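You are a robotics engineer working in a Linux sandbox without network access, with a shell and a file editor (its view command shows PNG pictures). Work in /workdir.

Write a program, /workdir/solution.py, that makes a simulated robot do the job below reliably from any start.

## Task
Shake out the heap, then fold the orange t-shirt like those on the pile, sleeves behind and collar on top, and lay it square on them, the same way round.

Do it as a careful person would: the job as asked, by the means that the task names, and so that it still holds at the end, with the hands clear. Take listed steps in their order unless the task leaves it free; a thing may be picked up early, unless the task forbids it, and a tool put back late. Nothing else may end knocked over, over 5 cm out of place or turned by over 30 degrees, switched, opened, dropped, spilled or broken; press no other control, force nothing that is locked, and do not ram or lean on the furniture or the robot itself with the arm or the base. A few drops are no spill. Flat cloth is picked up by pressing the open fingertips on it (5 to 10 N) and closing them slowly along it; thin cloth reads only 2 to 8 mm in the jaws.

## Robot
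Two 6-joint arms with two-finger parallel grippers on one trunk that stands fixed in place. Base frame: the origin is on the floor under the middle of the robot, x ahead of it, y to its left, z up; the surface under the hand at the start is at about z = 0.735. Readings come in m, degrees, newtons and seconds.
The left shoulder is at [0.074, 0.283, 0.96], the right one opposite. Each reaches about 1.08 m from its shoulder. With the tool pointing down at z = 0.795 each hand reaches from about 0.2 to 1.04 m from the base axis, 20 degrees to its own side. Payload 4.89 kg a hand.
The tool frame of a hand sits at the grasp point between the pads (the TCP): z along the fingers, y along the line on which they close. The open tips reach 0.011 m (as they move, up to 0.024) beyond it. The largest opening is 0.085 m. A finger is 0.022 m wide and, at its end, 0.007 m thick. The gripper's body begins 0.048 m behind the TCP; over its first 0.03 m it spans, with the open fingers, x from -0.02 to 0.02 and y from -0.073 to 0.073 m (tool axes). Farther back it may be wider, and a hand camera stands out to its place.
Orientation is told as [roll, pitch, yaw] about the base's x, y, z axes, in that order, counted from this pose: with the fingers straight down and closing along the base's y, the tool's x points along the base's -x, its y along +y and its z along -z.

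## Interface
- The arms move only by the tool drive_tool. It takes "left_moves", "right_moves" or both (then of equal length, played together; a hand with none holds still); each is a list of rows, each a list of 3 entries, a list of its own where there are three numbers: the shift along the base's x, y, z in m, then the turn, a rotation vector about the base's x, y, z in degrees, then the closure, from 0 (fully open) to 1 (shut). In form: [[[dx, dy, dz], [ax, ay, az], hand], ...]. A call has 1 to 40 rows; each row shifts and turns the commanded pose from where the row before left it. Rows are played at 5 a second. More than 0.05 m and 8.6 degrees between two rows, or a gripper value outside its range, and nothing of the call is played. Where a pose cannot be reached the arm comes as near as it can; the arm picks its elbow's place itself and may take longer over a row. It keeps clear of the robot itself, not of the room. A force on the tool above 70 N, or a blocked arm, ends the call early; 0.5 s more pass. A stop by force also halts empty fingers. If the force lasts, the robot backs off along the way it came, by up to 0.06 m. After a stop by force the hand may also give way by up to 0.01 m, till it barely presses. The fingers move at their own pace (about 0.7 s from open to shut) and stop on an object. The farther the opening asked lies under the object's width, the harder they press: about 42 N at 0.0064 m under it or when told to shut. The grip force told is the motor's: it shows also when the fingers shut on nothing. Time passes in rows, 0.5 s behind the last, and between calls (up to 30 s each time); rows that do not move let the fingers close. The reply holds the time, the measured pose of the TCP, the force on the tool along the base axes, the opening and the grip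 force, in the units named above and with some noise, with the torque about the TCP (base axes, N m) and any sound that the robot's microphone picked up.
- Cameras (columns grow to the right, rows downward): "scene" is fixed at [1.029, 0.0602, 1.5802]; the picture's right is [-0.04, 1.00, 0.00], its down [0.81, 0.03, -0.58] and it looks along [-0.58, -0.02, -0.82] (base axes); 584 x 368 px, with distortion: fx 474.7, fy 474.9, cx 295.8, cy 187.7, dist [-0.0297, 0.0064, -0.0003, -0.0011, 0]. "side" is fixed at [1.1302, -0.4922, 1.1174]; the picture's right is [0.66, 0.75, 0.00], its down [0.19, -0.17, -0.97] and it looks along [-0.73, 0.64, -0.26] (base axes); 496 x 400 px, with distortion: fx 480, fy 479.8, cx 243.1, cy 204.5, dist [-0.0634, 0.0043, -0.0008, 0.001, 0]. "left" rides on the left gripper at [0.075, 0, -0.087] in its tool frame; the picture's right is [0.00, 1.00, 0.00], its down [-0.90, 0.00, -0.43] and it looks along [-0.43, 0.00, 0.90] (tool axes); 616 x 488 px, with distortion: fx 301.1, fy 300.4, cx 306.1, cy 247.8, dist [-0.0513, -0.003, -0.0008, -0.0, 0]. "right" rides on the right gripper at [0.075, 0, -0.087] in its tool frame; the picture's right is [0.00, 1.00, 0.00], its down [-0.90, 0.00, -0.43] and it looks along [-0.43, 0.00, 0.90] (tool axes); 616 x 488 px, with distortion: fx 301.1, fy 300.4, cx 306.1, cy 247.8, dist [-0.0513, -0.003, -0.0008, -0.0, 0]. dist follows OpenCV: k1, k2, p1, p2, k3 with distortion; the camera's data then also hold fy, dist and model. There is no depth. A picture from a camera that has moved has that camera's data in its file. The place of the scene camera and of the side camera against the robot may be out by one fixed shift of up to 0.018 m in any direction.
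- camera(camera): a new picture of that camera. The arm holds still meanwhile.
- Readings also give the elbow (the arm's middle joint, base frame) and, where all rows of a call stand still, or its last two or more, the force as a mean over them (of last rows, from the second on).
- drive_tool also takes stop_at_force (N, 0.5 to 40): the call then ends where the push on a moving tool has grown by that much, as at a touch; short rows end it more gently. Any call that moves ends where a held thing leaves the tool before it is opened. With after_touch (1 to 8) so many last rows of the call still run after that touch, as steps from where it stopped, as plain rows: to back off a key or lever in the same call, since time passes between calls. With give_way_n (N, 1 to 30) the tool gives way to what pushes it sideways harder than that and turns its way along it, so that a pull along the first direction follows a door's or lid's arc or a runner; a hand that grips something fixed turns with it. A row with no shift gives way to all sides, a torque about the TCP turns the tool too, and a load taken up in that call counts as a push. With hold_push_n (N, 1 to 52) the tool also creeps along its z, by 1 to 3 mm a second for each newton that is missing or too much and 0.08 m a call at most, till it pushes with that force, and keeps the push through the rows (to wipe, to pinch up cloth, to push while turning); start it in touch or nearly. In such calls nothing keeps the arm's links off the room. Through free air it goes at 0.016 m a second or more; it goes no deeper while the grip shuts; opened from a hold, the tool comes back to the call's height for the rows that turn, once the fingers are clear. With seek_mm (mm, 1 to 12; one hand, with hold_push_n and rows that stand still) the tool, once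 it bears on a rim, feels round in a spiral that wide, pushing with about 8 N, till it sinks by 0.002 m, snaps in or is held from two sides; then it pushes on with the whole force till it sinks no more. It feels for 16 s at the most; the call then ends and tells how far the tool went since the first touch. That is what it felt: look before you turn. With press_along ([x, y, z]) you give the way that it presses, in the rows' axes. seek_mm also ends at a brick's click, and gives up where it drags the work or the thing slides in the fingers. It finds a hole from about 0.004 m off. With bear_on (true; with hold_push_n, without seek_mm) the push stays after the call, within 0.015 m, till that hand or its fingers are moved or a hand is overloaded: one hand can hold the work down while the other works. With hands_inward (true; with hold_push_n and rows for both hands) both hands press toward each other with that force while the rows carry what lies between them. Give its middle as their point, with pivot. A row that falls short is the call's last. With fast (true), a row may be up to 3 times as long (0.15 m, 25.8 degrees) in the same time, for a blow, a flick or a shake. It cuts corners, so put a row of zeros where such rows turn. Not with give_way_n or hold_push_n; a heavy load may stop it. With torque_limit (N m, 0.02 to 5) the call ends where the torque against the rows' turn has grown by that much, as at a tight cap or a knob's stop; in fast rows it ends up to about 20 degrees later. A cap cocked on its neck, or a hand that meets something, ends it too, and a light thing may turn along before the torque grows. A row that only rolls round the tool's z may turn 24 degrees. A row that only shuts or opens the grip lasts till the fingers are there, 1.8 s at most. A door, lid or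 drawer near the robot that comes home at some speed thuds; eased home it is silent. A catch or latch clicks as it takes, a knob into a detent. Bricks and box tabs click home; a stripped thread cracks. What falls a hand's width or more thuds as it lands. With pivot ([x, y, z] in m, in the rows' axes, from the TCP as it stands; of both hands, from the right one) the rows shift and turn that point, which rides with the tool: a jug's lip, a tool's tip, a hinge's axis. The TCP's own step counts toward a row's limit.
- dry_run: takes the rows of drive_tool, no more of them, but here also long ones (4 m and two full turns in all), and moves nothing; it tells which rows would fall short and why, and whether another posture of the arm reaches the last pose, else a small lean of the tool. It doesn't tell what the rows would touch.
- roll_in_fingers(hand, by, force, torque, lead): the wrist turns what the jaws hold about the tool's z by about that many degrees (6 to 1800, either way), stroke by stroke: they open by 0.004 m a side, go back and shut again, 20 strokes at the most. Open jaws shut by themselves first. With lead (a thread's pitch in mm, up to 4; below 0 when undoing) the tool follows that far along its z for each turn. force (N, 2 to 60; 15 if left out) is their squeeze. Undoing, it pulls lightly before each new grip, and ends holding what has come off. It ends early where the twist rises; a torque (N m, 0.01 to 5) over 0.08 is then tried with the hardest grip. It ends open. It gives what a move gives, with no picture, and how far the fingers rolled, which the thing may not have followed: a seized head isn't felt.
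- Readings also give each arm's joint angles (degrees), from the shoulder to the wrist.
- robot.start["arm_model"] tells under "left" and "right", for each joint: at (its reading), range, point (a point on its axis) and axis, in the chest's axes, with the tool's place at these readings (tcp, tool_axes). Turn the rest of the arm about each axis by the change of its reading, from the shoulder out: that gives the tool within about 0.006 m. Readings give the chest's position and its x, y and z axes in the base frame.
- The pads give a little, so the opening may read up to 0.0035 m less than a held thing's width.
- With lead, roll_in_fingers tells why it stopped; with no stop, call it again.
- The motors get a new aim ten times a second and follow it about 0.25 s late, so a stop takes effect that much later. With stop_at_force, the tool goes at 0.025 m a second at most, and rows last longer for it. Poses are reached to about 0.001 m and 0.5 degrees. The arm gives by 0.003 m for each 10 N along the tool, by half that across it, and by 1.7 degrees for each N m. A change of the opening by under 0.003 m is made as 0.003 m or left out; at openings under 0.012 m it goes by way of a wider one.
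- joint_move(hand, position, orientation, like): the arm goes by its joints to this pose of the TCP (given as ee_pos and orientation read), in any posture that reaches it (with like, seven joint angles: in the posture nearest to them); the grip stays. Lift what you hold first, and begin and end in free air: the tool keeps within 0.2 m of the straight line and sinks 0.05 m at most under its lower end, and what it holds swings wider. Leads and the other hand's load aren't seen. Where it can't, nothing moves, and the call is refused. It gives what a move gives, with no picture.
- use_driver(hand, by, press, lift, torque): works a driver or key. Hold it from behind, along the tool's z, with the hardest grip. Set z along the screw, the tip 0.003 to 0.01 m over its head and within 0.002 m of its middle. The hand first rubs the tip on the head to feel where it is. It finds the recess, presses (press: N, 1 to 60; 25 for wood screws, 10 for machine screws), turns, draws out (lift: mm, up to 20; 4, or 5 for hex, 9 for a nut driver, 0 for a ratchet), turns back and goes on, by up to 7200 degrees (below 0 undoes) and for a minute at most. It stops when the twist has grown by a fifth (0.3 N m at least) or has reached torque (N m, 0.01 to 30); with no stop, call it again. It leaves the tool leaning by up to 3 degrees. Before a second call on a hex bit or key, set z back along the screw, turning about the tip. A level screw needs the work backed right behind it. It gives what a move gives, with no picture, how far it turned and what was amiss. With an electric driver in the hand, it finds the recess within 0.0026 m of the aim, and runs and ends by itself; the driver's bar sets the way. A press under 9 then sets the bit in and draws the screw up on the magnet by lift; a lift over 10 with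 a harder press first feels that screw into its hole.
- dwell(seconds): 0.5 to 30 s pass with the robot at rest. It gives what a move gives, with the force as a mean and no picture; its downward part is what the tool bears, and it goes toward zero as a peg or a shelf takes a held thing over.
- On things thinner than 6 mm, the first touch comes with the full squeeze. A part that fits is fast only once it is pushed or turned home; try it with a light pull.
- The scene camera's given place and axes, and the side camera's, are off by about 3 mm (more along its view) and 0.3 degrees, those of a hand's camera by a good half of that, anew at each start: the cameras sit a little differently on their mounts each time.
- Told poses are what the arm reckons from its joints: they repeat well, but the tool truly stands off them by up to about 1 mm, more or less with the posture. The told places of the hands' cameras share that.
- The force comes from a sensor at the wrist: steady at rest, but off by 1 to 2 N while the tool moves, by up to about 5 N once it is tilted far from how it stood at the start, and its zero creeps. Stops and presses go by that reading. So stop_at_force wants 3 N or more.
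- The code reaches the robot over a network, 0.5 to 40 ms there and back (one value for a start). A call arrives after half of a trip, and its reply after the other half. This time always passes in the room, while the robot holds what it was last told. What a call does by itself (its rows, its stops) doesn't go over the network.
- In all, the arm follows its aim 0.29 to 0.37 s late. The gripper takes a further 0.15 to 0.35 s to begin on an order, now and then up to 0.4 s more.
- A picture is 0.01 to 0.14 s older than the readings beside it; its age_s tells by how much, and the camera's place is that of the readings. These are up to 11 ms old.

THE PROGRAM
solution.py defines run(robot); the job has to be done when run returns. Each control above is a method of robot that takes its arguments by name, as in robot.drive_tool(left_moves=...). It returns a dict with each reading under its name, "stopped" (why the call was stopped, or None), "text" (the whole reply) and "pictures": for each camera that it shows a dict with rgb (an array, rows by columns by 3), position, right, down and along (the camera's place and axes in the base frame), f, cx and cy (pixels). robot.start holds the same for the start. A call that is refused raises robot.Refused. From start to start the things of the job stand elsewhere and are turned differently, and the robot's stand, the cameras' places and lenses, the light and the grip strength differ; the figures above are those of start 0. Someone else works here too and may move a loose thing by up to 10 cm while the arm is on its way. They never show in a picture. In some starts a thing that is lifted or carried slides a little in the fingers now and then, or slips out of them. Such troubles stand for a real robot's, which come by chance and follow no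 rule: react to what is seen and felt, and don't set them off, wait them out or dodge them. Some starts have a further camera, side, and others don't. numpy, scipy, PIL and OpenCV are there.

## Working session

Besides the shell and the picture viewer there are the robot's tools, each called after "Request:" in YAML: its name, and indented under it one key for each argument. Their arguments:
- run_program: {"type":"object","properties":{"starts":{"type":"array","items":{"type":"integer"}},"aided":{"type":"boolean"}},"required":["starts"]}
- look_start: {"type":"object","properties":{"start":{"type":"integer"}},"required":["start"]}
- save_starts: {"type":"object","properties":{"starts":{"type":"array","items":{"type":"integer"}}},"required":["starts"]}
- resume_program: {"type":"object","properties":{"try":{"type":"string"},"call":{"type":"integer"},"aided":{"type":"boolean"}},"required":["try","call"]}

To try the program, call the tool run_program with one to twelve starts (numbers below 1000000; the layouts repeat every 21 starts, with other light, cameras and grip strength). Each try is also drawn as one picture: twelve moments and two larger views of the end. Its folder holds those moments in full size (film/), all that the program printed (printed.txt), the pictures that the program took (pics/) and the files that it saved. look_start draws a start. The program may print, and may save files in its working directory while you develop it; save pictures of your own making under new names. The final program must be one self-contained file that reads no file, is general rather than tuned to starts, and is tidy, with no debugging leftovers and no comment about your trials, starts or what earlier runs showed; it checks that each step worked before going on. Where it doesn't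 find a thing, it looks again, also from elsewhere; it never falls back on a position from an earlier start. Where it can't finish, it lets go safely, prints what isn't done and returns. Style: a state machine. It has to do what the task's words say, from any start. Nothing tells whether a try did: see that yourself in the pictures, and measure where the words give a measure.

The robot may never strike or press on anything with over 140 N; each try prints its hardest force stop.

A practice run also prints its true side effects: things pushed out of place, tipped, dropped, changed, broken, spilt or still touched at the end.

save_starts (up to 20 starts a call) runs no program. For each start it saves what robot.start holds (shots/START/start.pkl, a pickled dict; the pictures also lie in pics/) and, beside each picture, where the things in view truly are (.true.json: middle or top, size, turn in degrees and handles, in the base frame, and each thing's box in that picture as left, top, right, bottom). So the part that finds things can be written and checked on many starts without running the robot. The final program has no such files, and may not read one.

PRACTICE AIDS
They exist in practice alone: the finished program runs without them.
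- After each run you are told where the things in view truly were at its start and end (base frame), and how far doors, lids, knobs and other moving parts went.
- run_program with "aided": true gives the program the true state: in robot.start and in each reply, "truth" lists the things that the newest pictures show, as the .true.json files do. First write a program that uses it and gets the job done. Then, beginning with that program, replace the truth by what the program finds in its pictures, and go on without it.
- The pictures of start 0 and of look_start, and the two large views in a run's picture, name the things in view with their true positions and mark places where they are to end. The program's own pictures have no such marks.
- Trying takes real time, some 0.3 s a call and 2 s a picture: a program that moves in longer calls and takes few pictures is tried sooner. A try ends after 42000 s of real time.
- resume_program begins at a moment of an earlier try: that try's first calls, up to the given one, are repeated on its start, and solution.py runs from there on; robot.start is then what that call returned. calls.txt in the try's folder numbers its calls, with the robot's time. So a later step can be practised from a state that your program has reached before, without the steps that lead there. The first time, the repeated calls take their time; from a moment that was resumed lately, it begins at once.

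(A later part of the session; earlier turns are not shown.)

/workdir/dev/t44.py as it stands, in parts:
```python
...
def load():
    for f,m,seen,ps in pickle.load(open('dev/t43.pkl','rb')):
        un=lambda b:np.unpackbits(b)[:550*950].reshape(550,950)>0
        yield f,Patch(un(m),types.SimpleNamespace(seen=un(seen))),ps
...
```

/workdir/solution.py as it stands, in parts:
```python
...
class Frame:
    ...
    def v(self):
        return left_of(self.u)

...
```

Request:
run_program:
  starts: [18908,18907,18902,18900,18905,18910,18911,18912,18914,18917,18918,18919]

```text
start 18908: the program ran to its end; ended at 149 s after 90 calls; force stops 0; side effects: none; picture: runs/066_start18908/film.png
truly, at the start (base frame, m): orange t-shirt middle [0.726, 0.048, 0.767], its own corners (two of the hem, then the upper outer ends) [[0.725, 0.127, 0.736], [0.73, 0.054, 0.736], [0.626, 0.002, 0.736], [0.805, 0.099, 0.736]], the middle of its top edge [0.7, -0.035, 0.74], 20% lying open; folded blue t-shirt middle [0.534, -0.225, 0.766], turned -77.0 degrees; folded grey t-shirt middle [0.538, -0.223, 0.745], turned -79.0 degrees
truly, at the end (base frame, m): orange t-shirt middle [0.523, -0.229, 0.789], its own corners (two of the hem, then the upper outer ends) [[0.611, -0.165, 0.782], [0.619, -0.268, 0.781], [0.559, -0.239, 0.8], [0.562, -0.2, 0.783]], the middle of its top edge [0.633, -0.201, 0.778], 27% lying open; folded blue t-shirt middle [0.534, -0.225, 0.766], turned -77.0 degrees; folded grey t-shirt middle [0.538, -0.223, 0.745], turned -79.0 degrees
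The shirt lies folded on the pile.

start 18907: the program ran to its end; ended at 213 s after 143 calls; force stops 0; side effects: none; picture: runs/066_start18907/film.png
truly, at the start (base frame, m): orange t-shirt middle [0.791, -0.29, 0.767], its own corners (two of the hem, then the upper outer ends) [[0.798, -0.211, 0.736], [0.795, -0.284, 0.736], [0.686, -0.325, 0.736], [0.875, -0.248, 0.736]], the middle of its top edge [0.756, -0.37, 0.74], 21% lying open; folded blue t-shirt middle [0.591, -0.693, 0.766], turned -104.0 degrees; folded grey t-shirt middle [0.59, -0.701, 0.745], turned -105.0 degrees
truly, at the end (base frame, m): orange t-shirt middle [0.579, -0.688, 0.789], its own corners (two of the hem, then the upper outer ends) [[0.686, -0.665, 0.785], [0.669, -0.753, 0.781], [0.602, -0.695, 0.796], [0.633, -0.666, 0.784]], the middle of its top edge [0.683, -0.735, 0.779], 28% lying open; folded blue t-shirt middle [0.586, -0.688, 0.766], turned -106.0 degrees
The shirt lies folded on the pile.

start 18902: the program ran to its end; ended at 139 s after 86 calls; force stops 0; side effects: none; picture: runs/066_start18902/film.png
truly, at the start (base frame, m): orange t-shirt middle [0.57, -0.034, 0.767], its own corners (two of the hem, then the upper outer ends) [[0.588, 0.044, 0.736], [0.575, -0.028, 0.736], [0.461, -0.053, 0.736], [0.66, -0.003, 0.736]], the middle of its top edge [0.524, -0.107, 0.74], 21% lying open; folded blue t-shirt middle [0.358, -0.414, 0.766], turned -82.0 degrees; folded grey t-shirt middle [0.362, -0.413, 0.745], turned -83.0 degrees
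truly, at the end (base frame, m): orange t-shirt middle [0.356, -0.417, 0.789], its own corners (two of the hem, then the upper outer ends) [[0.44, -0.342, 0.782], [0.454, -0.45, 0.784], [0.391, -0.408, 0.781], [0.391, -0.374, 0.786]], the middle of its top edge [0.465, -0.408, 0.778], 27% lying open; folded blue t-shirt middle [0.358, -0.414, 0.766], turned -82.0 degrees; folded grey t-shirt middle [0.362, -0.413, 0.745], turned -83.0 degrees
The shirt lies folded on the pile.

start 18900: the program ran to its end; ended at 155 s after 95 calls; force stops 0; side effects: none; picture: runs/066_start18900/film.png
truly, at the start (base frame, m): orange t-shirt middle [0.716, -0.04, 0.767], its own corners (two of the hem, then the upper outer ends) [[0.717, 0.039, 0.736], [0.72, -0.033, 0.736], [0.614, -0.082, 0.736], [0.797, 0.009, 0.736]], the middle of its top edge [0.687, -0.122, 0.74], 21% lying open; folded blue t-shirt middle [0.527, -0.364, 0.766], turned -86.0 degrees; folded grey t-shirt middle [0.532, -0.366, 0.745], turned -87.0 degrees
truly, at the end (base frame, m): orange t-shirt middle [0.517, -0.363, 0.789], its own corners (two of the hem, then the upper outer ends) [[0.605, -0.325, 0.784], [0.611, -0.395, 0.785], [0.563, -0.322, 0.786], [0.577, -0.366, 0.788]], the middle of its top edge [0.627, -0.347, 0.778], 26% lying open; folded blue t-shirt middle [0.527, -0.364, 0.766], turned -86.0 degrees; folded grey t-shirt middle [0.532, -0.366, 0.745], turned -87.0 degrees
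The shirt lies folded on the pile.

start 18905: the program ran to its end; ended at 160 s after 97 calls; force stops 0; side effects: none; picture: runs/066_start18905/film.png
truly, at the start (base frame, m): orange t-shirt middle [0.621, -0.002, 0.767], its own corners (two of the hem, then the upper outer ends) [[0.599, 0.074, 0.736], [0.623, 0.005, 0.736], [0.535, -0.072, 0.736], [0.684, 0.068, 0.736]], the middle of its top edge [0.617, -0.089, 0.74], 21% lying open; folded blue t-shirt middle [0.441, -0.456, 0.766], turned -117.0 degrees; folded grey t-shirt middle [0.438, -0.456, 0.745], turned -118.0 degrees
truly, at the end (base frame, m): orange t-shirt middle [0.433, -0.457, 0.79], its own corners (two of the hem, then the upper outer ends) [[0.543, -0.454, 0.786], [0.499, -0.546, 0.784], [0.452, -0.503, 0.802], [0.469, -0.479, 0.782]], the middle of its top edge [0.527, -0.507, 0.781], 27% lying open; folded blue t-shirt middle [0.441, -0.456, 0.766], turned -117.0 degrees; folded grey t-shirt middle [0.438, -0.456, 0.745], turned -118.0 degrees
The shirt lies folded on the pile.

start 18910: the program ran to its end; ended at 169 s after 112 calls; force stops 0; side effects: none; picture: runs/066_start18910/film.png
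truly, at the start (base frame, m): orange t-shirt middle [0.759, -0.094, 0.767], its own corners (two of the hem, then the upper outer ends) [[0.723, -0.024, 0.736], [0.759, -0.086, 0.736], [0.688, -0.179, 0.736], [0.807, -0.013, 0.736]], the middle of its top edge [0.772, -0.18, 0.74], 21% lying open; folded blue t-shirt middle [0.616, -0.439, 0.766], turned -84.0 degrees; folded grey t-shirt middle [0.621, -0.439, 0.745], turned -85.0 degrees
truly, at the end (base frame, m): orange t-shirt middle [0.607, -0.442, 0.789], its own corners (two of the hem, then the upper outer ends) [[0.693, -0.399, 0.78], [0.705, -0.482, 0.782], [0.628, -0.389, 0.789], [0.65, -0.444, 0.789]], the middle of its top edge [0.724, -0.434, 0.778], 26% lying open; folded blue t-shirt middle [0.616, -0.439, 0.766], turned -84.0 degrees; folded grey t-shirt middle [0.621, -0.439, 0.745], turned -85.0 degrees
The shirt lies folded on the pile.

start 18911: the program ran to its end; ended at 139 s after 87 calls; force stops 0; side effects: none; picture: runs/066_start18911/film.png
truly, at the start (base frame, m): orange t-shirt middle [0.563, -0.116, 0.767], its own corners (two of the hem, then the upper outer ends) [[0.573, -0.037, 0.736], [0.567, -0.11, 0.736], [0.456, -0.146, 0.736], [0.648, -0.076, 0.736]], the middle of its top edge [0.525, -0.194, 0.74], 20% lying open; folded blue t-shirt middle [0.409, -0.495, 0.766], turned -66.0 degrees
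truly, at the end (base frame, m): orange t-shirt middle [0.396, -0.502, 0.789], its own corners (two of the hem, then the upper outer ends) [[0.476, -0.437, 0.783], [0.494, -0.484, 0.787], [0.421, -0.449, 0.786], [0.448, -0.51, 0.79]], the middle of its top edge [0.493, -0.448, 0.778], 26% lying open; folded blue t-shirt middle [0.409, -0.495, 0.766], turned -66.0 degrees; folded grey t-shirt middle [0.412, -0.501, 0.745], turned -67.0 degrees
The shirt lies folded on the pile.

start 18912: the program ran to its end; ended at 444 s after 263 calls; force stops 0; side effects: none; picture: runs/066_start18912/film.png
truly, at the start (base frame, m): orange t-shirt middle [0.611, -0.178, 0.767], its own corners (two of the hem, then the upper outer ends) [[0.595, -0.1, 0.736], [0.613, -0.171, 0.736], [0.52, -0.24, 0.736], [0.679, -0.113, 0.736]], the middle of its top edge [0.6, -0.264, 0.74], 21% lying open; folded blue t-shirt middle [0.439, -0.522, 0.766], turned -65.0 degrees; folded grey t-shirt middle [0.443, -0.529, 0.745], turned -66.0 degrees
truly, at the end (base frame, m): orange t-shirt middle [0.429, -0.526, 0.79], its own corners (two of the hem, then the upper outer ends) [[0.498, -0.434, 0.789], [0.526, -0.508, 0.786], [0.475, -0.536, 0.795], [0.467, -0.511, 0.794]], the middle of its top edge [0.523, -0.469, 0.778], 25% lying open; folded blue t-shirt middle [0.439, -0.522, 0.766], turned -65.0 degrees; folded grey t-shirt middle [0.443, -0.529, 0.745], turned -66.0 degrees
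STACK: a move fell short (stopped in row 12 (left hand): the arm was blocked (arm near the other arm); the commanded pose is now the measured one).
The shirt lies folded on the pile.

start 18914: the program ran to its end; ended at 154 s after 98 calls; force stops 0; side effects: none; picture: runs/066_start18914/film.png
truly, at the start (base frame, m): orange t-shirt middle [0.587, 0.037, 0.767], its own corners (two of the hem, then the upper outer ends) [[0.593, 0.116, 0.736], [0.591, 0.043, 0.736], [0.482, 0.001, 0.736], [0.671, 0.08, 0.736]], the middle of its top edge [0.553, -0.043, 0.74], 21% lying open; folded blue t-shirt middle [0.411, -0.433, 0.766], turned -122.0 degrees; folded grey t-shirt middle [0.407, -0.433, 0.745], turned -124.0 degrees
truly, at the end (base frame, m): orange t-shirt middle [0.403, -0.428, 0.79], its own corners (two of the hem, then the upper outer ends) [[0.499, -0.451, 0.784], [0.466, -0.514, 0.783], [0.404, -0.455, 0.803], [0.452, -0.433, 0.785]], the middle of its top edge [0.497, -0.48, 0.778], 27% lying open; folded blue t-shirt middle [0.411, -0.433, 0.766], turned -122.0 degrees; folded grey t-shirt middle [0.407, -0.433, 0.745], turned -124.0 degrees
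The shirt lies folded on the pile.

start 18917: the program ran to its end; ended at 1585 s after 923 calls; force stops 0; side effects: none; picture: runs/066_start18917/film.png
truly, at the start (base frame, m): orange t-shirt middle [0.581, 0.082, 0.767], its own corners (two of the hem, then the upper outer ends) [[0.567, 0.16, 0.736], [0.583, 0.089, 0.736], [0.488, 0.022, 0.736], [0.651, 0.145, 0.736]], the middle of its top edge [0.568, -0.004, 0.74], 20% lying open; folded blue t-shirt middle [0.346, -0.361, 0.766], turned -94.0 degrees
truly, at the end (base frame, m): orange t-shirt middle [0.346, -0.364, 0.789], its own corners (two of the hem, then the upper outer ends) [[0.427, -0.334, 0.785], [0.431, -0.403, 0.785], [0.392, -0.374, 0.796], [0.423, -0.368, 0.784]], the middle of its top edge [0.464, -0.384, 0.774], 28% lying open; folded blue t-shirt middle [0.346, -0.361, 0.766], turned -94.0 degrees; folded grey t-shirt middle [0.347, -0.369, 0.745], turned -95.0 degrees
The folded shirt is not neat enough, going by its collar being off the middle.
SHAKE_OUT: the right hand holds no cloth.
SPREAD: the shirt seems to have been moved.
SPREAD: the left hand holds no cloth.
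The folded shirt is not neat enough, going by its collar being off the middle.
SHAKE_OUT: the shirt seems to have been moved.
SHAKE_OUT: the left hand holds no cloth.
The folded shirt is not neat enough, going by its collar being off the middle.
SHAKE_OUT: the shirt seems to have been moved.
SPREAD: the shirt seems to have been moved.
SPREAD: the left hand holds no cloth.
The shirt lies folded on the pile.

start 18918: the program ran to its end; ended at 139 s after 87 calls; force stops 0; side effects: none; picture: runs/066_start18918/film.png
truly, at the start (base frame, m): orange t-shirt middle [0.599, 0.032, 0.767], its own corners (two of the hem, then the upper outer ends) [[0.594, 0.111, 0.736], [0.603, 0.039, 0.736], [0.501, -0.018, 0.736], [0.676, 0.088, 0.736]], the middle of its top edge [0.578, -0.052, 0.74], 21% lying open; folded blue t-shirt middle [0.488, -0.445, 0.766], turned -81.0 degrees; folded grey t-shirt middle [0.492, -0.443, 0.745], turned -83.0 degrees
truly, at the end (base frame, m): orange t-shirt middle [0.475, -0.446, 0.789], its own corners (two of the hem, then the upper outer ends) [[0.568, -0.397, 0.78], [0.574, -0.477, 0.783], [0.531, -0.444, 0.79], [0.517, -0.39, 0.786]], the middle of its top edge [0.584, -0.43, 0.778], 27% lying open; folded blue t-shirt middle [0.488, -0.445, 0.766], turned -81.0 degrees; folded grey t-shirt middle [0.492, -0.443, 0.745], turned -83.0 degrees
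The shirt lies folded on the pile.

start 18919: the program ran to its end; ended at 138 s after 86 calls; force stops 0; side effects: none; picture: runs/066_start18919/film.png
truly, at the start (base frame, m): orange t-shirt middle [0.674, -0.043, 0.767], its own corners (two of the hem, then the upper outer ends) [[0.693, 0.034, 0.736], [0.679, -0.037, 0.736], [0.565, -0.062, 0.736], [0.764, -0.012, 0.736]], the middle of its top edge [0.628, -0.116, 0.74], 20% lying open; folded blue t-shirt middle [0.451, -0.432, 0.766], turned -83.0 degrees; folded grey t-shirt middle [0.455, -0.431, 0.745], turned -84.0 degrees
truly, at the end (base frame, m): orange t-shirt middle [0.438, -0.436, 0.789], its own corners (two of the hem, then the upper outer ends) [[0.525, -0.387, 0.783], [0.541, -0.467, 0.781], [0.473, -0.404, 0.785], [0.486, -0.441, 0.794]], the middle of its top edge [0.55, -0.419, 0.778], 27% lying open; folded blue t-shirt middle [0.451, -0.432, 0.766], turned -83.0 degrees; folded grey t-shirt middle [0.455, -0.431, 0.745], turned -84.0 degrees
The shirt lies folded on the pile.
```

```bash
cd /workdir; cmp solution.py dev/final_066.py && cmp solution.py runs/066_start18917/solution.py && echo same; python3 - <<'E'
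import json,numpy as np
T=json.load(open('dev/truth_piles.json'))
D={"18908":(.534,-.225,-77,.523,-.229,.633,-.201),"18907":(.586,-.688,-106,.579,-.688,.683,-.735),"18902":(.358,-.414,-82,.356,-.417,.465,-.408),
"18900":(.527,-.364,-86,.517,-.363,.627,-.347),"18905":(.441,-.456,-117,.433,-.457,.527,-.507),"18910":(.616,-.439,-84,.607,-.442,.724,-.434),
"18911":(.409,-.495,-66,.396,-.502,.493,-.448),"18912":(.439,-.522,-65,.429,-.526,.523,-.469),"18914":(.411,-.433,-122,.403,-.428,.497,-.48),
"18917":(.346,-.361,-94,.346,-.364,.464,-.384),"18918":(.488,-.445,-81,.475,-.446,.584,-.43),"18919":(.451,-.432,-83,.438,-.436,.55,-.419)}
T.update({k:list(v[:3]) for k,v in D.items()})
json.dump(T,open('dev/truth_piles.json','w'))
for k,(x,y,a,mx,my,cx,cy) in D.items():
    u=np.array([np.cos(np.radians(a+90)),np.sin(np.radians(a+90))]); v=np.array([-u[1],u[0]])
    print(k,'collar off own middle',round(np.dot([cx-mx,cy-my],v)*1000),'off pile axis',round(np.dot([cx-x,cy-y],v)*1000),'along',round(np.dot([cx-x,cy-y],u)*1000))
E
timeout 300 python3 dev/meas.py $(cd runs; ls -d 066_*)
```

```text
same
18908 collar off own middle 3 off pile axis 1 along 102
18907 collar off own middle -17 off pile axis -18 along 106
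18902 collar off own middle -6 off pile axis -9 along 107
18900 collar off own middle 8 off pile axis 10 along 101
18905 collar off own middle -2 off pile axis -6 along 100
18910 collar off own middle -4 off pile axis -6 along 108
18911 collar off own middle 10 off pile axis 9 along 96
18912 collar off own middle 12 off pile axis 13 along 99
18914 collar off own middle 6 off pile axis 6 along 98
18917 collar off own middle -12 off pile axis -15 along 119
18918 collar off own middle -1 off pile axis 0 along 97
18919 collar off own middle 3 off pile axis 1 along 100
066_start18900 size [233. 180.] d [13. -3.] edges(+out) fold/right [ 5. -6.] collar/left [9. 3.] {'its size and': 0.63, 'the pile sho': 0.0, 'cloth sticki': 0.49, 'its squarene': 0.71, 'its collar b': 0.36, 'its front be': 0.1}
066_start18902 size [224. 197.] d [ 4. 14.] edges(+out) fold/right [-3. 11.] collar/left [6. 3.] {'its size and': 0.64, 'the pile sho': 0.0, 'cloth sticki': 0.77, 'its squarene': 0.72, 'its collar b': 0.0, 'its front be': 0.18}
066_start18905 size [230. 191.] d [10.  8.] edges(+out) fold/right [2. 7.] collar/left [8. 2.] {'its size and': 0.49, 'the pile sho': 0.0, 'cloth sticki': 0.66, 'its squarene': 0.86, 'its collar b': 0.16, 'its front be': 0.25}
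066_start18907 size [230. 190.] d [10.  7.] edges(+out) fold/right [-3. -1.] collar/left [13.  8.] {'its size and': 0.49, 'the pile sho': 0.0, 'cloth sticki': 0.5, 'its squarene': 0.57, 'its collar b': 0.73, 'its front be': 0.41}
066_start18908 size [228. 190.] d [8. 7.] edges(+out) fold/right [3. 9.] collar/left [ 5. -2.] {'its size and': 0.42, 'the pile sho': 0.0, 'cloth sticki': 0.68, 'its squarene': 0.75, 'its collar b': 0.04, 'its front be': 0.25}
066_start18910 size [232. 169.] d [ 12. -14.] edges(+out) fold/right [ 4. -6.] collar/left [ 8. -8.] {'its size and': 0.57, 'the pile sho': 0.0, 'cloth sticki': 0.25, 'its squarene': 0.45, 'its collar b': 0.15, 'its front be': 0.03}
066_start18911 size [230. 181.] d [10. -2.] edges(+out) fold/right [10.  2.] collar/left [-1. -4.] {'its size and': 0.53, 'the pile sho': 0.0, 'cloth sticki': 0.58, 'its squarene': 0.67, 'its collar b': 0.36, 'its front be': 0.34}
066_start18912 size [227. 175.] d [ 7. -8.] edges(+out) fold/right [ 4. -6.] collar/left [ 2. -2.] {'its size and': 0.32, 'the pile sho': 0.0, 'cloth sticki': 0.3, 'its squarene': 0.68, 'its collar b': 0.42, 'its front be': 0.04}
066_start18914 size [228. 183.] d [ 8. -0.] edges(+out) fold/right [6. 0.] collar/left [ 3. -1.] {'its size and': 0.41, 'the pile sho': 0.0, 'cloth sticki': 0.43, 'its squarene': 0.65, 'its collar b': 0.37, 'its front be': 0.08}
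066_start18917 size [237. 184.] d [17.  1.] edges(+out) fold/right [-5. -1.] collar/left [23.  1.] {'its size and': 0.83, 'the pile sho': 0.0, 'cloth sticki': 0.46, 'its squarene': 0.62, 'its collar b': 0.37, 'its front be': 0.77}
066_start18918 size [228. 190.] d [8. 7.] edges(+out) fold/right [7. 3.] collar/left [1. 3.] {'its size and': 0.39, 'the pile sho': 0.0, 'cloth sticki': 0.55, 'its squarene': 0.69, 'its collar b': 0.02, 'its front be': 0.16}
066_start18919 size [228. 178.] d [ 8. -5.] edges(+out) fold/right [ 6. -2.] collar/left [ 2. -3.] {'its size and': 0.43, 'the pile sho': 0.0, 'cloth sticki': 0.39, 'its squarene': 0.6, 'its collar b': 0.04, 'its front be': 0.18}
```

View /workdir/dev/o.png

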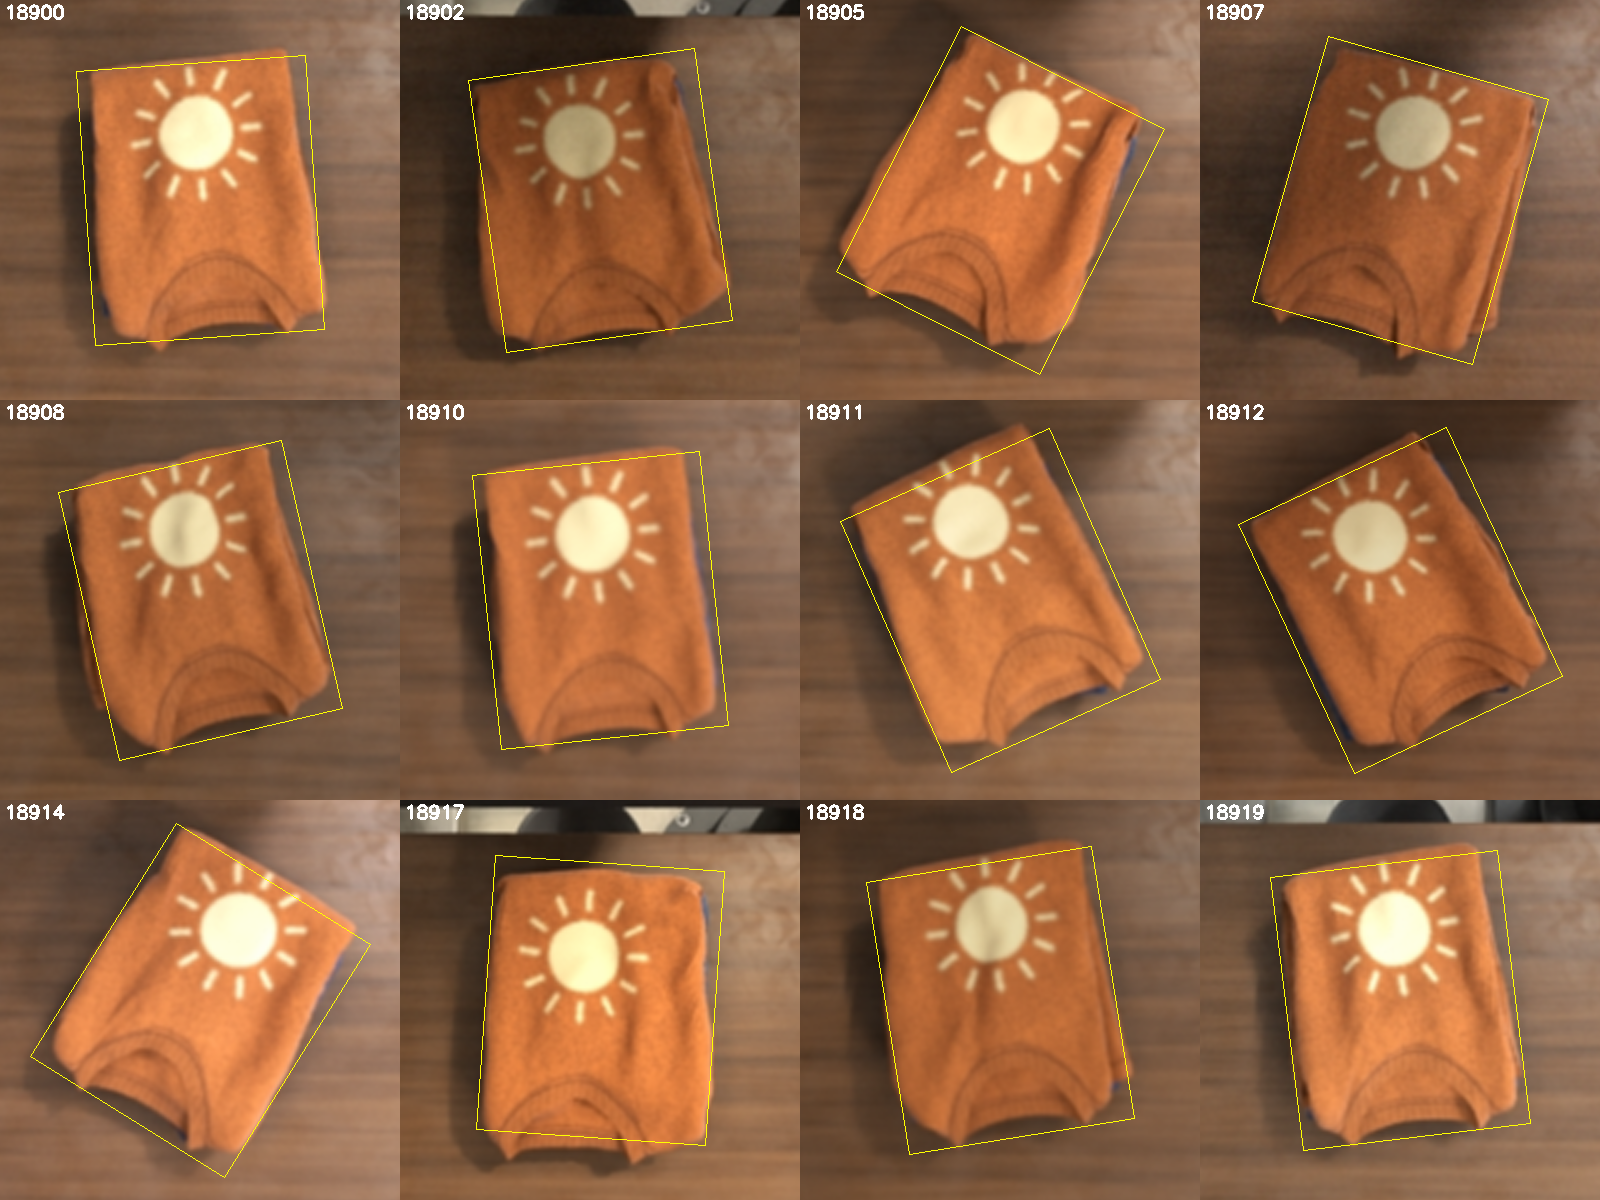

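View /workdir/runs/066_start18912/film.png

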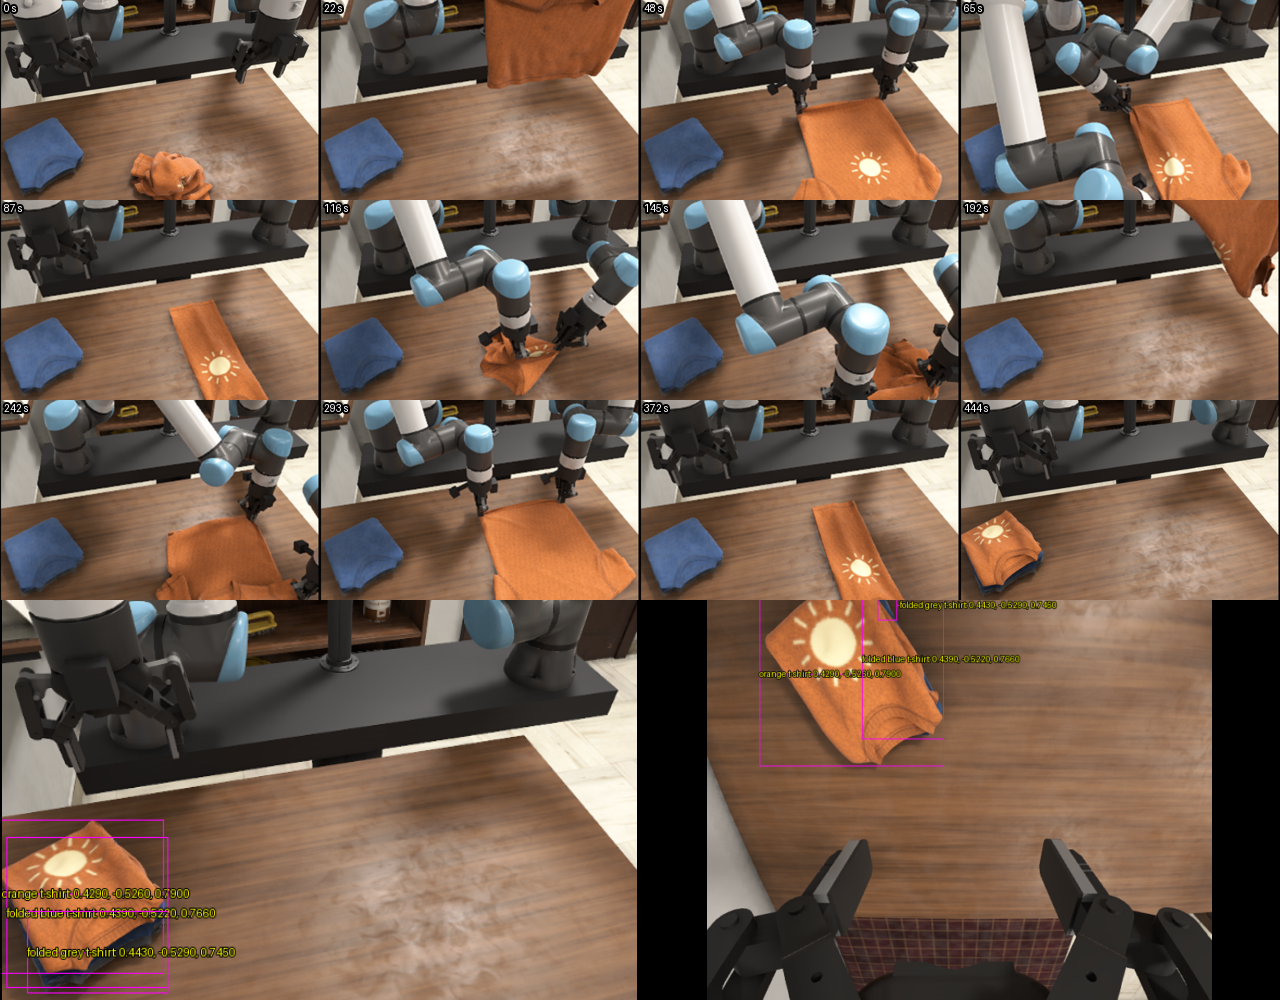

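View /workdir/runs/066_start18917/film.png

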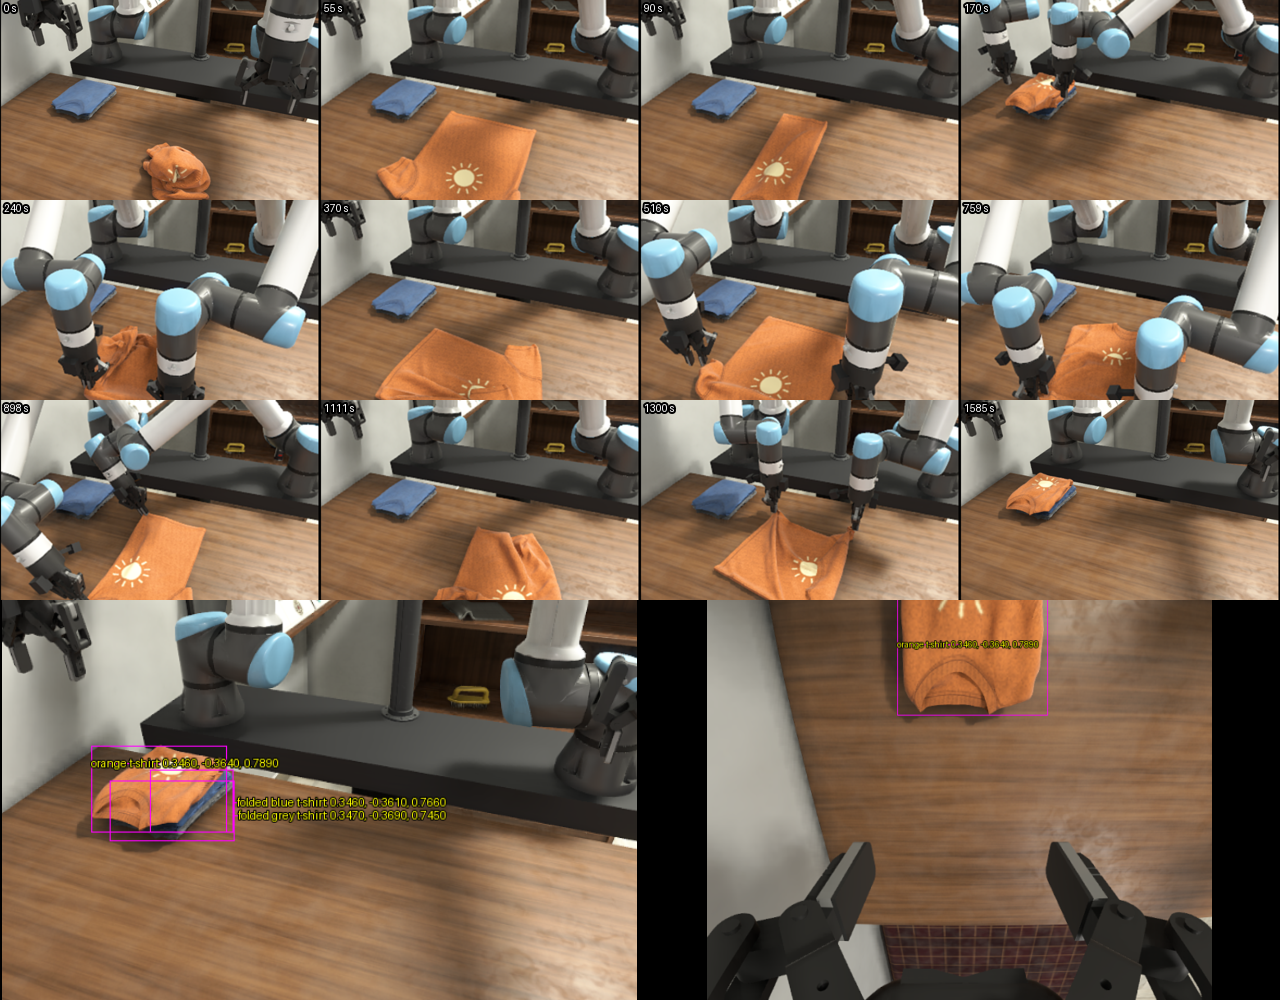

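```bash
cd /workdir; cmp solution.py runs/066_start18917/solution.py && echo same
```

```text
same
```

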